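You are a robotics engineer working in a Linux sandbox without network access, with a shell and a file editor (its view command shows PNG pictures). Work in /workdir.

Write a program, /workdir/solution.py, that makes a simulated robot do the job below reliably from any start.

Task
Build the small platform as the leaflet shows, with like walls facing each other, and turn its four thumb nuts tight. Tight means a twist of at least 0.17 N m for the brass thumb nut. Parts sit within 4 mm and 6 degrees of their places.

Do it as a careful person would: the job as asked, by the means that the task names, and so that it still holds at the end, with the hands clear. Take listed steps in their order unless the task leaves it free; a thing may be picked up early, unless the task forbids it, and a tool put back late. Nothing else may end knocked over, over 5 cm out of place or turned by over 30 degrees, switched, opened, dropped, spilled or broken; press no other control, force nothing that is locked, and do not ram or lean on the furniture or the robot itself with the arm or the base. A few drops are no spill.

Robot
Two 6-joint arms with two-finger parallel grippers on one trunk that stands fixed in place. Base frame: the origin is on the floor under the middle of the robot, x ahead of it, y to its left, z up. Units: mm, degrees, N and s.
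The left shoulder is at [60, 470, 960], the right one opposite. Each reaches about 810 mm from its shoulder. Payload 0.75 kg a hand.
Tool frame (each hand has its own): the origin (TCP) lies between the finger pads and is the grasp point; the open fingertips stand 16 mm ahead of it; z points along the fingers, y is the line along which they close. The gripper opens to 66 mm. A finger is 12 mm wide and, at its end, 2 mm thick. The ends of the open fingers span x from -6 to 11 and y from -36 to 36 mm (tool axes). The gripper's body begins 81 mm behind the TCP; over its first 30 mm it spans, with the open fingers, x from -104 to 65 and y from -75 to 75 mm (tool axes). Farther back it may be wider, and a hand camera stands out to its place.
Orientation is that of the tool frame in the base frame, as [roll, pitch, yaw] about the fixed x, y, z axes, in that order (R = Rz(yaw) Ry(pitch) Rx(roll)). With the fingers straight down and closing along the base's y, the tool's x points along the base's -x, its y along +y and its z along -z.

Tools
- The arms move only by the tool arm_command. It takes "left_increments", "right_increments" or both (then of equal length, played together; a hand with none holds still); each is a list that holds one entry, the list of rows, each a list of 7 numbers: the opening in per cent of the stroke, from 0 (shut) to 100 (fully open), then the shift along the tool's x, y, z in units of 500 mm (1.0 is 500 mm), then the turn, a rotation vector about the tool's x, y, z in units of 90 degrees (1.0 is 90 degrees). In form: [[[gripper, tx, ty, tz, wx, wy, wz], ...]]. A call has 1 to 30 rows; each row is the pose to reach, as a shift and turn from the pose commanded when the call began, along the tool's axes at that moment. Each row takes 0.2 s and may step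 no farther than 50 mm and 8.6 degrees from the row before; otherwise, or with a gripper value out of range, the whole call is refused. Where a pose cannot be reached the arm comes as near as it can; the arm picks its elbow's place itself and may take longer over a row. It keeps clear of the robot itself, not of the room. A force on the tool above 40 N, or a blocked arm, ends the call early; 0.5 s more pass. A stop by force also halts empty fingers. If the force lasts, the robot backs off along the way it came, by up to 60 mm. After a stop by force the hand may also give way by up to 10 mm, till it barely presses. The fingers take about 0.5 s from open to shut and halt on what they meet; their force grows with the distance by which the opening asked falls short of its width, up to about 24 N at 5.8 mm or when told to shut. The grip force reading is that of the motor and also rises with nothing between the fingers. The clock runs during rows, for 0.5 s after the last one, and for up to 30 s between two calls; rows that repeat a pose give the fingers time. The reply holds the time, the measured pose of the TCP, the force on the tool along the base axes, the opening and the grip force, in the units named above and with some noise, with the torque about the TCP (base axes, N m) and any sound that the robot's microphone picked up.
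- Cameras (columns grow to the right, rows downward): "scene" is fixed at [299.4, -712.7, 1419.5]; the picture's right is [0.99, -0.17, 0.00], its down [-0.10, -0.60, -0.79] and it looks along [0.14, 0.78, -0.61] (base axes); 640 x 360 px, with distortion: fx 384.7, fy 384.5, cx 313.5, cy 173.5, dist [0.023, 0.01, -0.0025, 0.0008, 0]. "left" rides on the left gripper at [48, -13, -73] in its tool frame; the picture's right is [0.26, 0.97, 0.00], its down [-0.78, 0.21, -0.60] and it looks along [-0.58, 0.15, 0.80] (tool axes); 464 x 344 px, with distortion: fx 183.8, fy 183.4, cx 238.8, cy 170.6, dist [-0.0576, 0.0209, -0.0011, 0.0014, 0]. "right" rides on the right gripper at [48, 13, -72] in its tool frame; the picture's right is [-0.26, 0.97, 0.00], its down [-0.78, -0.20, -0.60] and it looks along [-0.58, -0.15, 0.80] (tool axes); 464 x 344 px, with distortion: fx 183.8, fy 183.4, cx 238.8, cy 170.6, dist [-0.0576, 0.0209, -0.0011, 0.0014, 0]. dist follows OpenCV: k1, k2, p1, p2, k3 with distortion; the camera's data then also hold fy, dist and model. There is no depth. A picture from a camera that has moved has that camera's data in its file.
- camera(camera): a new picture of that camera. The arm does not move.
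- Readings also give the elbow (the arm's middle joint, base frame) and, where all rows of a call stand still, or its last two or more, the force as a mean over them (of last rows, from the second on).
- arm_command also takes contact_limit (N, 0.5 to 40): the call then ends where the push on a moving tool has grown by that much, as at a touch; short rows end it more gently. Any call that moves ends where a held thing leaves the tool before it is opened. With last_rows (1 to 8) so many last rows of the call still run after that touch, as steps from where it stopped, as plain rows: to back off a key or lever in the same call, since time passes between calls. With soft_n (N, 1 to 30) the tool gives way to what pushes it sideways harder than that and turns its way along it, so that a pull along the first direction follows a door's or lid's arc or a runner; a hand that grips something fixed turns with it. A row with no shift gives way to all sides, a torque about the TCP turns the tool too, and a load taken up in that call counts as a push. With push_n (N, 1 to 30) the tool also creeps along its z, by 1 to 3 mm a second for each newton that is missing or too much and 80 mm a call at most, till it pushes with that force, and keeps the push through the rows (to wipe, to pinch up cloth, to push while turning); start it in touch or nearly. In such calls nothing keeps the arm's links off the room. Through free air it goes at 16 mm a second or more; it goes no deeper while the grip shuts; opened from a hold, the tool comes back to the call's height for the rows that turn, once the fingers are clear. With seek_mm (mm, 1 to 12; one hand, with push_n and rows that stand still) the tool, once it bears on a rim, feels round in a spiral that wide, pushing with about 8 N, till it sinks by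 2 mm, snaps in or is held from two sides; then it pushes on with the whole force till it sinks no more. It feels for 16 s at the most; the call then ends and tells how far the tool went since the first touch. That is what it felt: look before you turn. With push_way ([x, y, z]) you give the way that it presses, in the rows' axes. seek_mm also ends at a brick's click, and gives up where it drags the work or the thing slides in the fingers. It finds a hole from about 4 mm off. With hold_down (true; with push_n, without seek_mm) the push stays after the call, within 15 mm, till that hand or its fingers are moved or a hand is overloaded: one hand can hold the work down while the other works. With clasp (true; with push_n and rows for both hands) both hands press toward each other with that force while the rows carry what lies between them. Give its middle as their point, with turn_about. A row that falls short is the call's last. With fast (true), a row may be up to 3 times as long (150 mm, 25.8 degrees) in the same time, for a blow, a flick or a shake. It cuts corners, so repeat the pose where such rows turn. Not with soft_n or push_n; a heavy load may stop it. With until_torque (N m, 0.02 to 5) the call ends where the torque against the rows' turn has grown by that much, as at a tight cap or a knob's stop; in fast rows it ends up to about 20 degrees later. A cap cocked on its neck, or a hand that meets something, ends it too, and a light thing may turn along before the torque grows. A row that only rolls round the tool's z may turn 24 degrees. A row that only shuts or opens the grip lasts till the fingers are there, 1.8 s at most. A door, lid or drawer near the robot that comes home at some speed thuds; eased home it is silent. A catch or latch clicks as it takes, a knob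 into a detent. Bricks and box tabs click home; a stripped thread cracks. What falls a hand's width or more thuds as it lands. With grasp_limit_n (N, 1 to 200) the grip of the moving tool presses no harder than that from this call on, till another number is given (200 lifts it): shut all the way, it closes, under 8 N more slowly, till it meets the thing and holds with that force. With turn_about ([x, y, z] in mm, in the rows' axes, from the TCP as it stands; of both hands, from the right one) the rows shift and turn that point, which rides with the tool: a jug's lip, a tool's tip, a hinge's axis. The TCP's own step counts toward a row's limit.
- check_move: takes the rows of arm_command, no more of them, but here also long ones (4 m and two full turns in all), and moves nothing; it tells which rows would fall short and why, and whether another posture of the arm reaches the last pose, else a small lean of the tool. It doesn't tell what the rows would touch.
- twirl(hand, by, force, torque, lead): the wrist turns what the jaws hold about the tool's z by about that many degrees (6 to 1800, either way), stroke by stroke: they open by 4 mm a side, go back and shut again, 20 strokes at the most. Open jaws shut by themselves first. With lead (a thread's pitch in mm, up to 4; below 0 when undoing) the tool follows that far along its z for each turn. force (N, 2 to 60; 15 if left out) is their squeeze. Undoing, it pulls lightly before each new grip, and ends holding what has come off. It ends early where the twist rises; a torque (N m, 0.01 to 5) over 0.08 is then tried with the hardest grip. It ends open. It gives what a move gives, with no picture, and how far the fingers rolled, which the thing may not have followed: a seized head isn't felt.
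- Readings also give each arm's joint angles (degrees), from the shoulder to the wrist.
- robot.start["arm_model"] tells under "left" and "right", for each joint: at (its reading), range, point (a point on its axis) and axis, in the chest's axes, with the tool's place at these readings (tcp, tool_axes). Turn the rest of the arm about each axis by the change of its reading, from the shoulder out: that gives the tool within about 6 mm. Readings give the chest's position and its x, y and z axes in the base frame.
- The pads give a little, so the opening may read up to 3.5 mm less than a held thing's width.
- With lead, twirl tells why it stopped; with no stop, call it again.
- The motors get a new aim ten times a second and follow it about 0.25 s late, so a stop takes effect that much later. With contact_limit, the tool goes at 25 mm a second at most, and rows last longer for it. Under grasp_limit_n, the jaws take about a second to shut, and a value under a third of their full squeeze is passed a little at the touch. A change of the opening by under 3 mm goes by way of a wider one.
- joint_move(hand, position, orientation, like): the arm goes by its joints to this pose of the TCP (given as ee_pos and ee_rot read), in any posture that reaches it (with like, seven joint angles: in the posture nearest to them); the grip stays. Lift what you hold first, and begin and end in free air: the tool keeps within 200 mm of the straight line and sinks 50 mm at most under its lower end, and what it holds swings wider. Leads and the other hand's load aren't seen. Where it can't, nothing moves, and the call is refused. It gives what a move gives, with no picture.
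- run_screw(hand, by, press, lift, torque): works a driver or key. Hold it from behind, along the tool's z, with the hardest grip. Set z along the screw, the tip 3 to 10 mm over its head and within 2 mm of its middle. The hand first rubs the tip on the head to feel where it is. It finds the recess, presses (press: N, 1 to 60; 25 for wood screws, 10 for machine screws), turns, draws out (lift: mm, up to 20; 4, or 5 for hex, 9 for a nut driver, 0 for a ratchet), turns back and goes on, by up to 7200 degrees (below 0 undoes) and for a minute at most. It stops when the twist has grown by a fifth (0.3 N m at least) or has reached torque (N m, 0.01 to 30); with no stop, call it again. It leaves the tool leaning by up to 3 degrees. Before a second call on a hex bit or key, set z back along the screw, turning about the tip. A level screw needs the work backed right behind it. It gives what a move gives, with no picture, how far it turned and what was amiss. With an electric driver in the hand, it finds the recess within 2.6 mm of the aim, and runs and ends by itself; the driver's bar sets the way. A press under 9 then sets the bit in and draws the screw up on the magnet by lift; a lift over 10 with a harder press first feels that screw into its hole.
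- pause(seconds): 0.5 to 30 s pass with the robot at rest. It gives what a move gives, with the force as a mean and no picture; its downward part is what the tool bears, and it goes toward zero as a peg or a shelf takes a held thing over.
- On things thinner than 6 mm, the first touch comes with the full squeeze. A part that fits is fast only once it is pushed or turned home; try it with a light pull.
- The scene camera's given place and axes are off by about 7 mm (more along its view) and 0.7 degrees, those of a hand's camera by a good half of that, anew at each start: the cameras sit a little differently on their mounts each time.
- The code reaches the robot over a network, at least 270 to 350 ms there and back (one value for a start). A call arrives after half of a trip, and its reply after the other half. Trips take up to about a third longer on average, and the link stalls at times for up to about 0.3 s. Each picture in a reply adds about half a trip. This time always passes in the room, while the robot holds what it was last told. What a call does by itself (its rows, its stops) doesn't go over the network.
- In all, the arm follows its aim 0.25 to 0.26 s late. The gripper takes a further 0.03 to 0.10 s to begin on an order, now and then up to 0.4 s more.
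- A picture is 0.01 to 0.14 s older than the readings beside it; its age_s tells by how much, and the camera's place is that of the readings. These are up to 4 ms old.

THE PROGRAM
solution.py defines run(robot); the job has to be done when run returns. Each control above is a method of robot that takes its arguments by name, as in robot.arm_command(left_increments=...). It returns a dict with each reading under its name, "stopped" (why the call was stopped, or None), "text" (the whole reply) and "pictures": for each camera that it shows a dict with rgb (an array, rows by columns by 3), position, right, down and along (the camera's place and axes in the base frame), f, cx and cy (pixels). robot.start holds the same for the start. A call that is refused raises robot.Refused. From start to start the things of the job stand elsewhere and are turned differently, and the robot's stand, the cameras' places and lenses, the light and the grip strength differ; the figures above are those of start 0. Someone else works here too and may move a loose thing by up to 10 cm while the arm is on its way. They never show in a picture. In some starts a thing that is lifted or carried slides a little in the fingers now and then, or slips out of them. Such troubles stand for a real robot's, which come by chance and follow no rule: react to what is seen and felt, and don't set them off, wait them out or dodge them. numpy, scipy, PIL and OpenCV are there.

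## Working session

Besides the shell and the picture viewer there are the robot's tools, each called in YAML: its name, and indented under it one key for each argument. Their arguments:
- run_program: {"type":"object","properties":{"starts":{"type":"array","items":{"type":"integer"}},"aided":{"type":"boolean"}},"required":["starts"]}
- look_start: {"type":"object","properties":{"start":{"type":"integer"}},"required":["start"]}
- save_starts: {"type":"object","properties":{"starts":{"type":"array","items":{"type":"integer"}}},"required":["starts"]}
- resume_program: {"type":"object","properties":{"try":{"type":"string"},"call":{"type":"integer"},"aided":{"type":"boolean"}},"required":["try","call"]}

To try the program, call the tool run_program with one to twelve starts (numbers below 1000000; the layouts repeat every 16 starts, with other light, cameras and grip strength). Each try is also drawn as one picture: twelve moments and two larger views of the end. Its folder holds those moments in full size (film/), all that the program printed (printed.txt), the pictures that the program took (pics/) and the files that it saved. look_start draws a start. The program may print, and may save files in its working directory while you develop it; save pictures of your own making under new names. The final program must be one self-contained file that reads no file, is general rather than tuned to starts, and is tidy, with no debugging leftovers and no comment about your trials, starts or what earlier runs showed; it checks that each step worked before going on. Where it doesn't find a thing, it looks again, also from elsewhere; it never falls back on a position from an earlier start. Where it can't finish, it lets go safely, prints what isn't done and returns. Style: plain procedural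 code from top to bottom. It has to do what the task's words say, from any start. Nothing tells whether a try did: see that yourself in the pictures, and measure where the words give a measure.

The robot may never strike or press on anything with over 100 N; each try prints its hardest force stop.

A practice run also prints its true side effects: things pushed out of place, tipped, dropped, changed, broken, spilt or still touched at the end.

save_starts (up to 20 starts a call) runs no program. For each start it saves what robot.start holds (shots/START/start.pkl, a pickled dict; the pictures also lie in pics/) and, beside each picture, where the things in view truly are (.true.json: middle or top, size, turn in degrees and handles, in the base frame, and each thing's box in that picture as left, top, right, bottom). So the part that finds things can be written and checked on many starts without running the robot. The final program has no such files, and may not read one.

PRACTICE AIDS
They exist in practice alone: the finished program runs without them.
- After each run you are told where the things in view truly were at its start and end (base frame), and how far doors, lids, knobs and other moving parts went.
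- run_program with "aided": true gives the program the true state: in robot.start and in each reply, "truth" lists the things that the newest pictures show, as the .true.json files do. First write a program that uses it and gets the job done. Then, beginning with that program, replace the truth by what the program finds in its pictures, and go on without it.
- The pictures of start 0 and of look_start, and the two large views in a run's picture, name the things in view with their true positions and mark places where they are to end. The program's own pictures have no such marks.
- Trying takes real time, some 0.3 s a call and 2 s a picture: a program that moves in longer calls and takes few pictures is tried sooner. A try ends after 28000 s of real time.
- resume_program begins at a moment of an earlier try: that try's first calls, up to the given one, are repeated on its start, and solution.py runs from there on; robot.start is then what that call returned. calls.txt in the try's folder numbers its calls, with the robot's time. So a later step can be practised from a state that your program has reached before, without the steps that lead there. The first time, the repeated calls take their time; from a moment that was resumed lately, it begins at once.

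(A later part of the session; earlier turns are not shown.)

```bash
cd /workdir && grep -v nudge runs/015_start9/log.txt | cut -c1-170
```

```text
[148 293s] plan post 0.11758153900000012 [np.float64(112.5)]
[150 297s] pick post right 0 [ 405.  -120.6  740. ] rv[ 0.  0. -4.] 0.76 [0.6 0.2 0. ] rv[ 0.   0.  -0.3]
[153 304s]   shut 24.6 [1.39 1.71 0.73]
[155 306s]   grip 0.84 [-0.3  1.1 -0.6] rv[0.3 0.5 0.1] gap 24.6
[157 313s]   grip 0.81 [ 0.1  0.2 -0.2] rv[-0.  -0.  -0.4] gap 24.6
[158 316s] put [250. -20. 740.] rv[ 0.   0.  67.3] [1.85 2.32 1.68]
[161 319s]   stands 0.76 [ 2.7 -1.4  0. ] rv[ 0.   0.  -0.6]
[161 319s] plan post 0.22072944700000008 [np.float64(0.0)]
[164 331s] pick post left 0 [252.4 -18.1 740. ] rv[  0.    0.  -23.3] 0.74 [-0.4 -1.   0. ] rv[0.  0.  0.6]
[168 338s]   shut 24.5 [-0.25  0.91  0.82]
[170 340s]   grip 0.82 [-0.   0.4  0.5] rv[ 0.2 -0.4  0.5] gap 24.5
[172 345s]   grip 0.81 [-0.1 -0.1  0.1] rv[-0.   0.1  0.2] gap 24.5
[172 345s]   base 0.77 [2.8 1.8 0. ] rv[ 0.   0.  -1.8]
[179 356s]   touch -5.988850996526594 [-0.59  0.02] [ 0.2 -1.7 -0.2]
[180 356s]   grip 0.85 [-0.2  0.1  0.2] rv[-0.1 -0.   0.5] gap 24.5
[181 358s]   down 99.0 97.39324001965383 [-0.28 -0.5 ] [-0.1 -1.   1.3]
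[182 360s]   down 69.0 68.49363946482435 [0.01 0.1 ] [ 0.6 -0.3  0.4]
[183 362s]   down 39.0 38.71006591794139 [-0.25  0.34] [ 1.5 -1.1  0.3]
[184 365s]   down 4 2.828615241850912 [-0.57  0.47] [ 0.6 -0.7 -0.1]
[185 366s]   down -4 0.9030215831609212 [ 0.22 -0.24] [-2.7  2.2 11.4]
[186 366s]   grip 0.74 [ 0.2 -0.1 -0.5] rv[-0.   0.1 -0.4] gap 24.5
[186 366s]   end 1.4218797845061317
[189 371s]   seated 0.7850848103961139 [3.2 2.4 0. ] rv[ 0.   0.  -2.1]
[189 371s] CHECKPOINT post
[190 371s] [([338.0, -17.0, 800.0], -165.0, 0), ([303.0, 113.0, 800.0], -75.0, 0), ([468.0, 18.0, 800.0], 16.0, 0), ([433.0, 148.0, 800.0], -163.0, 0)]
[190 371s] plan panel 0.12859296900000006 [np.float64(0.1), np.float64(5.7)]
[192 375s] pick panel left 0 [414.2 398.2 748. ] rv[  0.    0.  -18.2] 0.66 [-6.3 -0.6  0. ] rv[0.  0.  0.2]
[195 381s]   shut 4.3 [-0.52  0.41 -0.81]
[197 383s]   grip 0.78 [-4.9  0.1  0.5] rv[-0.4 -0.4 -0. ] gap 4.3
[199 388s]   grip 0.81 [-0.5 -0.1 -0.6] rv[ 0.   0.6 -0.1] gap 4.3
[199 388s]   base 0.79 [1.3 0.4 0. ] rv[0. 0. 0.]
[201 393s]   touch -3.768143931171039 [-0.53 -1.09] [-1.4  0.   3.1]
[202 393s]   grip 0.81 [ 0.7 -0.1 -0.1] rv[-0.1  0.9 -0.2] gap 4.3
[203 396s]   down 76.0 75.09689382868237 [-2.53 -1.45] [-0.9  0.5  1.4]
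[204 398s]   down 46.0 45.41825814611718 [-2.4  -0.82] [-0.7  0.2  1.4]
[205 400s]   down 16.0 15.028857808151656 [-2.17 -0.53] [-1.4  0.   1.1]
[206 402s]   down 4 2.142818547817683 [-2.18 -0.66] [-1.7 -1.2  2.7]
[207 403s]   down -4 -0.9433655901947304 [-0.48 -1.31] [-1.   0.5  9.9]
[208 403s]   grip 0.53 [-0.  -0.1  0.1] rv[-0.1  0.3 -0.1] gap 4.4
[208 403s]   end -1.0520717453067618
[211 408s]   seated 0.9195798165772678 [0.1 0.2 0. ] rv[0.  0.  0.4]
[211 408s] CHECKPOINT panel
[212 408s] [([369.0, 131.0, 801.0], 15.0, 0), ([402.0, 359.0, 795.0], -18.0, 0), ([377.0, 283.0, 795.0], -18.0, 0), ([390.0, 321.0, 795.0], -18.0, 0), ([396.0, 340.0, 755
[212 408s] plan panel 0.061333655999999515 [np.float64(5.7)]
[214 412s] pick panel left 20 [389.3 322.2 748. ] rv[  0.    0.  -18.2] 0.77 [-1.2 -0.6  0. ] rv[0.  0.  0.6]
[218 419s]   shut 3.8 [0.37 0.88 1.09]
[220 421s]   grip 0.85 [-0.7 -0.  -1.4] rv[-0.7  0.1  0. ] gap 3.8
[222 426s]   grip 0.87 [-0.2 -0.1 -0.5] rv[-0.1 -0.3  0. ] gap 3.8
[222 426s]   base 0.8 [ 0.9 -0.9  0. ] rv[ 0.  0. -0.]
[229 437s]   touch -4.737130231619631 [-0.59 -0.41] [-0.4 -2.2  0.9]
[230 437s]   grip 0.89 [-0.1 -0.1 -0.2] rv[-0.2  0.3 -0.2] gap 3.8
[231 440s]   down 76.0 76.80907066666305 [-0.38 -0.25] [ 3.2 -4.7  0.5]
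[232 442s]   down 46.0 47.62202920120251 [-0.93  0.15] [-0.4 -0.8  1.7]
[233 445s]   down 16.0 14.443173160155652 [-0.82  0.37] [ 2.2 -1.5  0. ]
[234 446s]   down 4 2.9414903887043238 [-0.9   0.74] [0.8 1.  0.2]
[235 448s]   down -4 1.452354229030334 [ 0.9  -1.69] [-0.1 -2.1 10.5]
[236 448s]   grip 0.82 [0. 0. 0.] rv[-1.3 -0.3  0.3] gap 3.9
[236 448s]   end 1.4144227599830401
[239 452s]   seated 0.8693450108294558 [ 0.8 -0.4  0. ] rv[0. 0. 0.]
[239 452s] CHECKPOINT panel
[240 452s] [([369.0, 131.0, 801.0], 15.0, 0), ([402.0, 359.0, 795.0], -18.0, 0), ([377.0, 283.0, 795.0], -18.0, 0), ([404.0, 0.0, 801.0], 15.0, 0), ([396.0, 340.0, 755.0]
[240 452s] plan panel 0.118882492 [np.float64(0.0), np.float64(0.5)]
[242 457s] pick panel left 0 [376.8 284.2 748. ] rv[  0.    0.  -18.2] 0.87 [0.6 0.  0. ] rv[0.  0.  0.3]
[245 462s]   shut 4.0 [ 0.75  1.13 -0.6 ]
[247 465s]   grip 0.97 [ 0.1  0.3 -0.9] rv[-0.5  0.7  0.2] gap 3.9
[249 470s]   grip 0.85 [ 0.4 -0.  -0.2] rv[-0.2  0.6 -0.2] gap 3.9
[249 470s]   base 0.85 [-0.7  0.4  0. ] rv[ 0.   0.  -0.1]
[251 474s]   touch -5.157027766174679 [-0.41  0.08] [-0.3 -0.9  0.8]
[252 474s]   grip 0.8 [-0.  -0.  -0.1] rv[ 0.   0.1 -0.1] gap 3.9
[253 476s]   down 76.0 76.17147681139329 [-0.53  0.85] [ 0.5 -1.3  2.1]
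[254 479s]   down 46.0 46.39015567823026 [0.09 0.35] [-1.1 -1.5  0.2]
[255 481s]   down 16.0 16.39315611286031 [-0.11  0.18] [ 0.9 -1.3  1.3]
[256 483s]   down 4 4.112423162544474 [-0.26  0.6 ] [ 0.4 -1.3  0.9]
[257 484s]   down -4 0.7904304234604069 [ 0.55 -1.45] [ 0.2 -2.8  6. ]
[258 484s]   grip 0.65 [-0.   0.  -0.4] rv[0.2 0.2 0. ] gap 3.9
[258 484s]   end 1.223993334828947
[261 489s]   seated 0.7927471316121285 [-1.1 -0.5  0. ] rv[ 0.   0.  -0.5]
[261 489s] CHECKPOINT panel
[262 489s] [([369.0, 131.0, 801.0], 15.0, 0), ([402.0, 359.0, 795.0], -18.0, 0), ([320.0, 47.0, 801.0], -75.0, 0), ([404.0, 0.0, 801.0], 15.0, 0), ([396.0, 340.0, 755.0],
[262 489s] plan panel 0.0810265999999995 [np.float64(0.5)]
[264 494s] pick panel left 10 [401.7 360.2 748. ] rv[  0.    0.  -18.2] 0.9 [-1.6 -0.4  0. ] rv[0.  0.  0.3]
[266 498s]   shut 4.1 [-1.76  0.75  1.34]
[268 500s]   grip 0.87 [-0.2 -0.2 -0.4] rv[-0.6  0.8 -0. ] gap 4.1
[270 505s]   grip 0.78 [-0.2 -0.2 -0.4] rv[ 0.1  0.5 -0.1] gap 4.1
[270 505s]   base 0.62 [ 0. -0.  0.] rv[0.  0.  0.1]
[272 510s]   touch -3.611986602017737 [-0.14  1.24] [ 3.7 -3.   1.9]
[273 510s]   grip 0.77 [-0.1 -0.1 -0.4] rv[-0.   0.2 -0. ] gap 4.1
[274 512s]   down 76.0 73.89370070011967 [-0.07  1.54] [ 1.1 -1.4  1.6]
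[275 514s]   down 46.0 46.11272284074266 [-0.48  1.57] [-0.2 -0.1  2.9]
[276 517s]   down 16.0 16.210754343759845 [-0.63  1.84] [ 0.2 -0.2  1.9]
[277 518s]   down 4 4.21803766684593 [-0.9   1.66] [-0.4 -0.1  1.5]
[278 520s]   down -4 1.1153321064019792 [-0.01 -0.49] [-1.4  1.6  7.4]
[279 520s]   grip 0.57 [-0.2 -0.1 -0.6] rv[ 0.1  0.5 -0.2] gap 4.2
[279 520s]   end 1.7086419701391833
[282 524s]   seated 0.8743054694511188 [ 0.6 -5.1  0. ] rv[0.  0.  0.2]
[282 524s] CHECKPOINT panel
[283 524s] [([369.0, 131.0, 801.0], 15.0, 0), ([450.0, 82.0, 801.0], -75.0, 0), ([320.0, 47.0, 801.0], -75.0, 0), ([404.0, 0.0, 801.0], 15.0, 0), ([396.0, 340.0, 755.0], 
[283 524s] plan plate 0.11882779500000051 [np.float64(6.8)]
[286 533s] pick plate right 20 [ 344.4 -337.3  756. ] rv[0.  0.  8.8] 0.75 [ 0.8 -0.5  0. ] rv[0.  0.  0.2]
[291 542s]   shut 27.0 [-0.04 -0.32 -1.74]
[293 544s]   grip 0.91 [ 0.8 -0.1 -2.1] rv[0.  0.4 0.1] gap 27.0
[295 550s]   grip 0.93 [ 0.1 -0.2 -0.1] rv[-0.1 -0.  -0.1] gap 27.0
[295 550s]   base 0.0 [0. 0. 0.] rv[0. 0. 0.]
[298 556s]   touch 1.2344166774213363 [0.29 1.06] [-0.9 -1.4  6. ]
[299 562s]   wiggle 0.6828471657145201 [1.37 1.3 ] [-2.4 -6.7  1.2]
[300 568s]   wiggle 1.007824214582456 [0.56 1.21] [-3.8 -8.4  0.9]
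[301 568s]   grip 0.93 [-0.2  0.2 -0.2] rv[-0.   0.8 -0.6] gap 27.0
[303 570s]   grip 0.92 [ 0.  -0.  -0.1] rv[-0.  -0.1  0. ] gap 27.0
[303 570s]   base 0.0 [0. 0. 0.] rv[0. 0. 0.]
[306 576s]   touch 1.2245926437639127 [1.46 1.86] [-0.1  1.6  6.4]
[307 582s]   wiggle 1.0917248226195397 [0.93 0.65] [-2.7 -7.7  0.7]
[308 588s]   wiggle 0.9743119128440867 [0.9 1.6] [-1.  -2.6  2.5]
[309 588s]   grip 0.91 [-0.3 -0.  -0.1] rv[ 0.3  1.2 -0.3] gap 27.0
[311 590s]   grip 0.93 [ 0.  0. -0.] rv[-0.1 -0.3 -0. ] gap 27.0
[311 590s]   base 0.0 [0. 0. 0.] rv[0. 0. 0.]
[314 596s]   touch 1.0482463392546606 [1.05 1.06] [-1.6 -1.1  5.8]
[315 602s]   wiggle 1.0669162606293412 [1.32 1.51] [-2.2 -8.2  1.6]
[316 608s]   wiggle 1.0586422189866198 [1.46 1.59] [-4.3 -8.2  1.1]
[317 608s]   grip 0.92 [-0.1  0.  -0.1] rv[0.3 1.  0. ] gap 27.0
[319 610s]   grip 0.9 [0. 0. 0.] rv[0. 0. 0.] gap 27.0
[319 610s]   base 0.0 [0. 0. 0.] rv[0. 0. 0.]
[324 618s]   touch 0.823014873687157 [1.49 0.78] [-0.6 -2.   4.9]
[325 624s]   wiggle 0.7652616759269222 [1.54 0.76] [-2.4 -6.4  1.1]
[326 630s]   wiggle 0.9787435952564465 [1.39 2.05] [-2.8 -7.4  0.4]
[327 630s]   grip 0.93 [-0.1  0.  -0.1] rv[ 0.2  0.7 -0.1] gap 27.0
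[329 634s]   down 4 19.68247681811124 [3.45 3.26] [-0.3  2.2 12.8]
[330 640s]   wiggle 19.829689067357435 [1.39 1.49] [-3.3 -7.2  1. ]
[331 643s]   down -4 19.425674395312058 [4.51 5.16] [-3.4 -6.3 13.8]
[332 649s]   wiggle 19.67298710717671 [0.66 1.79] [-2.3 -6.5  1.4]
[333 649s]   grip 0.9 [-0.2  0.  -0.5] rv[0.2 0.7 0. ] gap 27.0
[333 649s]   end 20.243484770591408
[336 653s]   seated 0.13217308345620163 [ 2.1 -5.1  0. ] rv[ 0.   0.  -2.2]
[336 653s] CHECKPOINT plate
[337 653s] [([387.0, 62.0, 872.0], -75.0, 0), ([345.0, -339.0, 748.0], -81.0, 0)]
[337 653s] plan nut 0.6193484849999997 [np.float64(3.9), np.float64(3.9), np.float64(3.9), 200.0]
[340 665s] pick nut left 0 [526.7 213.6 740. ] rv[  0.   0. -30.] 0.71 [-0.3 -0.4  0. ] rv[0. 0. 0.]
[343 671s]   shut 22.9 [-1.05  1.03  1.07]
[345 673s]   grip 0.72 [ 0.4  0.5 -1.6] rv[ 0.1 -0.7  0. ] gap 22.9
[347 678s]   grip 0.83 [ 0.3 -0.  -0.4] rv[-0.   0.7 -0. ] gap 22.9
[347 678s]   base 0.41 [-1.7 -0.3  0. ] rv[0.  0.  0.1]
[349 682s]   touch 4.4916200571981335 [ 1.81 -1.88] [-0.8  1.4 15.1]
[350 689s]   wiggle 3.9025832739348516 [ 2.8  -2.91] [ 2.5 -4.2  6.2]
[351 695s]   wiggle 3.7946674701341863 [ 2.53 -2.34] [ 1.2 -4.3  4.5]
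[352 695s]   grip 0.78 [-0.   0.1 -1.2] rv[0.  0.4 0. ] gap 22.7
[352 695s] CHECKPOINT nut
[353 695s] [([271.0, 208.0, 748.0], -91.0, 0), ([311.0, 104.0, 883.0], 138.0, 0), ([480.0, -177.0, 748.0], 92.0, 0), ([327.0, -146.0, 748.0], -57.0, 0)]
[353 695s] END cpu 9
```

```bash
cd /workdir; ls; wc -l src/*.py dev/*.py
```

```text
dev
pics
runs
shots
solution.py
src
start0
v
   155 src/p1_geometry.py
   122 src/p2_motion.py
   325 src/p3_vision.py
   142 src/p4_finding.py
   253 src/p5_room.py
   215 src/p6_handling.py
    71 src/p7_plan.py
    22 dev/a1.py
    33 dev/a2.py
    31 dev/a3.py
    21 dev/a4.py
    36 dev/a5.py
     3 dev/b1.py
    15 dev/b2.py
     8 dev/b3.py
    16 dev/b4.py
     6 dev/b5.py
     2 dev/blob.py
    59 dev/dbg.py
    30 dev/kin.py
    59 dev/lib.py
    15 dev/mont.py
    19 dev/tile.py
   114 dev/vis0.py
    23 dev/x1.py
    38 dev/x2.py
    25 dev/x3.py
    23 dev/x4.py
    28 dev/x5.py
     7 dev/x6.py
    13 dev/x7.py
    19 dev/x8.py
    34 dev/xlib.py
  1982 total
```

```bash
cd /workdir; cat src/p1_geometry.py src/p2_motion.py
```

```text
"""Builds the small platform: posts, white walls, black walls, top plate, thumb nuts.

The hand cameras find every part by fitting a model of its edges, and the same fits calibrate the
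arms. The loose base is drawn to where the hands can work on it. Units: mm, radians, N.
"""
import cv2
import numpy as np
from scipy.ndimage import median_filter, minimum_filter1d
from scipy.optimize import least_squares, linear_sum_assignment
from scipy.spatial.transform import Rotation
from scipy.stats import theilslopes

DEG = np.pi / 180
X, Y, Z = np.eye(3)

# ---------------------------------------------------------------- the kit

TABLE = 740.0
ROD_AT, ROD_TOP = 67.5, 129.0
BASE_TOP, POCKET_FLOOR = 14.0, 10.0
POST_TOP = POCKET_FLOOR + 100.0
PLATE_TOP = POST_TOP + 6.0
CORNERS = np.array([[1, 1, 0], [-1, 1, 0], [-1, -1, 0], [1, -1, 0]], float)
# Half length, half width and height. A thing's origin is the middle of its underside.
SIZE = {"base": (90, 90, BASE_TOP), "post": (12.5, 12.5, 100), "panel": (60, 2.4, 95), "plate": (80, 80, 6),
        "nut": (12, 12, 16), "rack": (50, 85, 30), "rest": (60, 60, 16), "rod": (3, 3, ROD_TOP), "fingers": (0, 0, 0)}

# ---------------------------------------------------------------- the arms

SHOULDER = {"left": np.array([60.0, 470, 960]), "right": np.array([60.0, -470, 960])}
UPPER_ARM, FOREARM, HAND, ELBOW_BEND = 305.85, 300.0, 199.75, 11.23 * DEG
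WRIST_REACH = 598.0
JOINT_LOW = np.array([-120, -60, 20, -100, 8, -166]) * DEG
JOINT_HIGH = np.array([120, 69, 165, 100, 118, 166]) * DEG
FINGERTIP, STROKE = 16.0, 66.2


class Trouble(Exception):
    """A step did not work out."""


# ---------------------------------------------------------------- poses

def turn(axis, angle):
    """Rotation matrix about a unit axis."""
    k = np.array([[0, -axis[2], axis[1]], [axis[2], 0, -axis[0]], [-axis[1], axis[0], 0]])
    return np.eye(3) + np.sin(angle) * k + (1 - np.cos(angle)) * k @ k


def unit(v):
    return v / (np.linalg.norm(v, axis=-1, keepdims=True) + 1e-12)


def from_rotvec(v):
    return turn(unit(v), np.linalg.norm(v))


def to_rotvec(R):
    return Rotation.from_matrix(R[:3, :3]).as_rotvec()


def pose(R, p):
    T = np.eye(4)
    T[:3, :3], T[:3, 3] = R, p
    return T


def flat(x, y, yaw=0.0, z=TABLE):
    return pose(turn(Z, yaw), [x, y, z])


def inverse(T):
    return pose(T[:3, :3].T, -T[:3, 3] @ T[:3, :3])


def apply(T, points):
    return np.asarray(points) @ T[:3, :3].T + T[:3, 3]


def shifted(T, by):
    return pose(T[:3, :3], T[:3, 3] + by)


def twisted(T, twist, pivot=(0, 0, 0)):
    """T shifted by twist[:3] and turned by twist[3:] about a point given in its own frame."""
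    R, point = from_rotvec(twist[3:]), apply(T, pivot)
    return pose(R, point + twist[:3] - R @ point) @ T


def yaw_of(T):
    return np.arctan2(T[1, 0], T[0, 0])


def lean_of(T):
    """Angle between a frame's z axis and the plumb line."""
    return np.arccos(min(1.0, abs(T[2, 2])))


def wrap(angle, period=2 * np.pi):
    return (angle + period / 2) % period - period / 2


# ---------------------------------------------------------------- kinematics

def forward(shoulder, q):
    waist = turn(Z, q[0])
    elbow = shoulder + waist @ turn(Y, q[1] + ELBOW_BEND) @ Z * UPPER_ARM
    forearm = waist @ turn(Y, q[1] + q[2])
    R = forearm @ turn(Z, q[3]) @ turn(Y, q[4]) @ turn(Z, q[5])
    return pose(R, elbow + forearm[:, 2] * FOREARM + R[:, 2] * HAND)


def backward(shoulder, T):
    """Joint angles for a tool pose; out of reach, those of the stretched arm."""
    wrist = T[:3, 3] - T[:3, 2] * HAND - shoulder
    waist = np.arctan2(wrist[1], wrist[0])
    elbow = np.arccos(np.clip((wrist @ wrist - UPPER_ARM ** 2 - FOREARM ** 2) / (2 * UPPER_ARM * FOREARM), -1, 1))
    upper = (np.arctan2(np.hypot(wrist[0], wrist[1]), wrist[2])
             - np.arctan2(FOREARM * np.sin(elbow), UPPER_ARM + FOREARM * np.cos(elbow)))
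    M = (turn(Z, waist) @ turn(Y, upper + elbow)).T @ T[:3, :3]
    return np.array([waist, upper - ELBOW_BEND, elbow + ELBOW_BEND, np.arctan2(M[1, 2], M[0, 2]),
                     np.arccos(np.clip(M[2, 2], -1, 1)), np.arctan2(M[2, 1], -M[2, 0])])


def tool_at(arm, q=None):
    """Where the tool truly is at these joint readings, or at the present ones."""
    return forward(arm["shoulder"], (arm["q"] if q is None else q) + arm["offsets"])


def joints_for(arm, T):
    """The joint readings at which the tool truly is at T."""
    return backward(arm["shoulder"], T) - arm["offsets"]


def reachable(arm, T):
    q = joints_for(arm, T)
    return bool(np.all((q > JOINT_LOW) & (q < JOINT_HIGH)))


def pointing(heading, tilt=0.0, roll=0.0):
    """Tool axes with the fingers down, swung out by tilt towards heading; the camera is on the near side."""
    return turn(Z, heading) @ turn(Y, np.pi - tilt) @ turn(Z, roll)


def heading_to(arm, point):
    return np.arctan2(point[1] - arm["shoulder"][1], point[0] - arm["shoulder"][0])


def around_shoulder(arm, inward, radius, z, tilt=0.0, roll=0.0):
    """A tool pose given by its bearing from the shoulder, counted towards the other arm."""
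    heading = inward * arm["side"]
    place = arm["shoulder"] * [1, 1, 0] + turn(Z, heading) @ X * radius + Z * z
    return pose(pointing(heading, tilt, roll), place)


# ---------------------------------------------------------------- moving a soft arm

# How far each joint's aim must lead before friction lets the joint follow.
FRICTION = np.array([0.27, 0.75, 0.5, 0.25, 0.25, 0.4]) * DEG
SHAKE = np.array([0.3, 0.95, -0.8, 0.4, 0.4, 0.5]) * DEG


def new_arm(robot, name):
    side = 1 if name == "right" else -1
    axes = np.array([[-0.256 * side, 0.967, 0], [-0.7755, -0.2052 * side, -0.597], [-0.577, -0.1527 * side, 0.802]])
    arm = {"robot": robot, "name": name, "side": side, "shoulder": SHOULDER[name].copy(), "offsets": np.zeros(6),
           "mount": pose(Rotation.from_matrix(axes.T).as_matrix(), [48, 13 * side, -72]),
           "bias": np.zeros(6), "opening": STROKE, "held": None, "grip": None, "aim": None}
    take_readings(arm, robot.start)
    return arm


def take_readings(arm, reply):
    """Notes a reply's readings; the finer position reading polishes the joint angles."""
    name, side = arm["name"], arm["side"]
    q = np.delete(reply[name + "_joint angles"], 2) * [side, 1, 1, side, 1, side] * DEG
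    place = forward(SHOULDER[name], q)[:3, 3]
    J = np.array([forward(SHOULDER[name], q + step)[:3, 3] - place for step in np.eye(6) * 0.01 * DEG]).T * 100
    arm["q"] = q + np.linalg.solve(J.T @ J + np.eye(6), J.T @ (reply[name + "_ee_pos"] - place)) * DEG
    arm["gap"] = reply[name + "_finger_gap"]
    arm["force"] = np.array(reply[name + "_wrist_force"])
    arm["torque"] = np.array(reply[name + "_ft_torque"])
    if arm["held"]:
        arm["held"]["T"] = tool_at(arm) @ arm["grip"]


def aim_for(arm, q):
    """The aim under which the joints, sagging but without friction, would rest at q."""
    fore = np.sin(q[1] + q[2])
    outward = forward(arm["shoulder"], q)[:3, 2] @ turn(Z, q[0])[:, 0]
    sag = np.array([0, 0.9 * np.sin(q[1] + ELBOW_BEND) + 0.65 * fore, 0.58 * fore + 0.35 * outward, 0, 0, 0]) * DEG
    return q - sag + arm["bias"]


def relax(arm):
    """Aims the arm at where it is, which also makes its aim known again after a call that set its own."""
    arm["aim"] = aim_for(arm, arm["q"])
    T = forward(SHOULDER[arm["name"]], arm["aim"])
    like = np.insert(arm["aim"] * [arm["side"], 1, 1, arm["side"], 1, arm["side"]] / DEG, 2, 0)
    angles = Rotation.from_matrix(T[:3, :3]).as_euler("xyz", degrees=True)
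    take_readings(arm, arm["robot"].joint_move(hand=arm["name"], position=T[:3, 3].tolist(),
                                               orientation=angles.tolist(), like=like.tolist()))


def send(arm, aims, **options):
    """Plays joint aims, one a row."""
    shoulder, percent = SHOULDER[arm["name"]], float(np.clip(100 * arm["opening"] / STROKE, 0, 100))
    for first in range(0, len(aims), 30):
        chunk, back = aims[first:first + 30], inverse(forward(shoulder, arm["aim"]))
        steps = [back @ forward(shoulder, aim) for aim in chunk]
        rows = [[percent] + (step[:3, 3] / 500).tolist() + (to_rotvec(step) / (90 * DEG)).tolist() for step in steps]
        reply = arm["robot"].arm_command(**{arm["name"] + "_increments": [rows]}, **options)
        arm["aim"] = chunk[-1]
        take_readings(arm, reply)
        if reply["stopped"]:
            relax(arm)
            raise Trouble(f"the {arm['name']} arm was stopped: {reply['stopped']}")


def follow(arm, path):
    """Leads the joints along a path of readings, each aim ahead by the friction of the joints that move."""
    path = np.array([arm["q"]] + list(path))
    aims = []
    for k in range(1, len(path)):
        way = path[min(k + 1, len(path) - 1)] - path[max(k - 3, 0)]
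        aims.append(aim_for(arm, path[k]) + FRICTION * np.clip(way / (0.12 * DEG), -1, 1))
    send(arm, in_short_rows(arm, aims) + aims[-1:])


def in_short_rows(arm, aims):
    """The aims, with more put in between wherever a step is longer than a row may be."""
    rows = [arm["aim"]]
    for aim in aims:
        last = rows[-1]
        step = inverse(forward(arm["shoulder"], last)) @ forward(arm["shoulder"], aim)
        count = 1 + int(max(np.linalg.norm(step[:3, 3]) / 47, np.linalg.norm(to_rotvec(step)) / (8.3 * DEG)))
        rows += list(np.linspace(last, aim, count + 1)[1:])
    return rows[1:]


def line(arm, start, end, pace):
    """Joint path for a straight tool path, pace mm a row."""
    shift, rotvec = end[:3, 3] - start[:3, 3], to_rotvec(end[:3, :3] @ start[:3, :3].T)
    count = 1 + int(max(np.linalg.norm(shift) / pace, np.linalg.norm(rotvec) / (6 * DEG)))
    return [joints_for(arm, twisted(start, np.r_[shift, rotvec] * k / count)) for k in range(1, count + 1)]


def arc(arm, start, end):
    """Joint path straight between two postures, easing into its end."""
    probes = [tool_at(arm, q) for q in np.linspace(start, end, 9)]
    steps = [inverse(a) @ b for a, b in zip(probes, probes[1:])]
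    count = 1 + int(8 * max(max(np.linalg.norm(s[:3, 3]) / 40, np.linalg.norm(to_rotvec(s)) / (7.5 * DEG))
                            for s in steps))
    return [start + (end - start) * k / count for k in list(range(1, count)) + [count - 0.3, count]]


def move(arm, T, pace=15.0):
    follow(arm, line(arm, tool_at(arm), T, pace))


def swing(arm, T):
    follow(arm, arc(arm, arm["q"], joints_for(arm, T)))


def shake_in(arm, q):
    """A small fading wobble of the aim, which takes the friction's hold off the joints."""
    aim = aim_for(arm, q)
    wobble = [aim + SHAKE * size * (-1) ** k for k, size in enumerate(np.linspace(1.4, 0.5, 10))]
    send(arm, in_short_rows(arm, wobble + [aim]))
    arm["bias"] = np.clip(arm["bias"] + 0.5 * (q - arm["q"]), -1.5 * DEG, 1.5 * DEG)


def open_to(arm, gap, **options):
    arm["opening"] = gap
    send(arm, [aim_for(arm, arm["q"])] * 2, **options)
```

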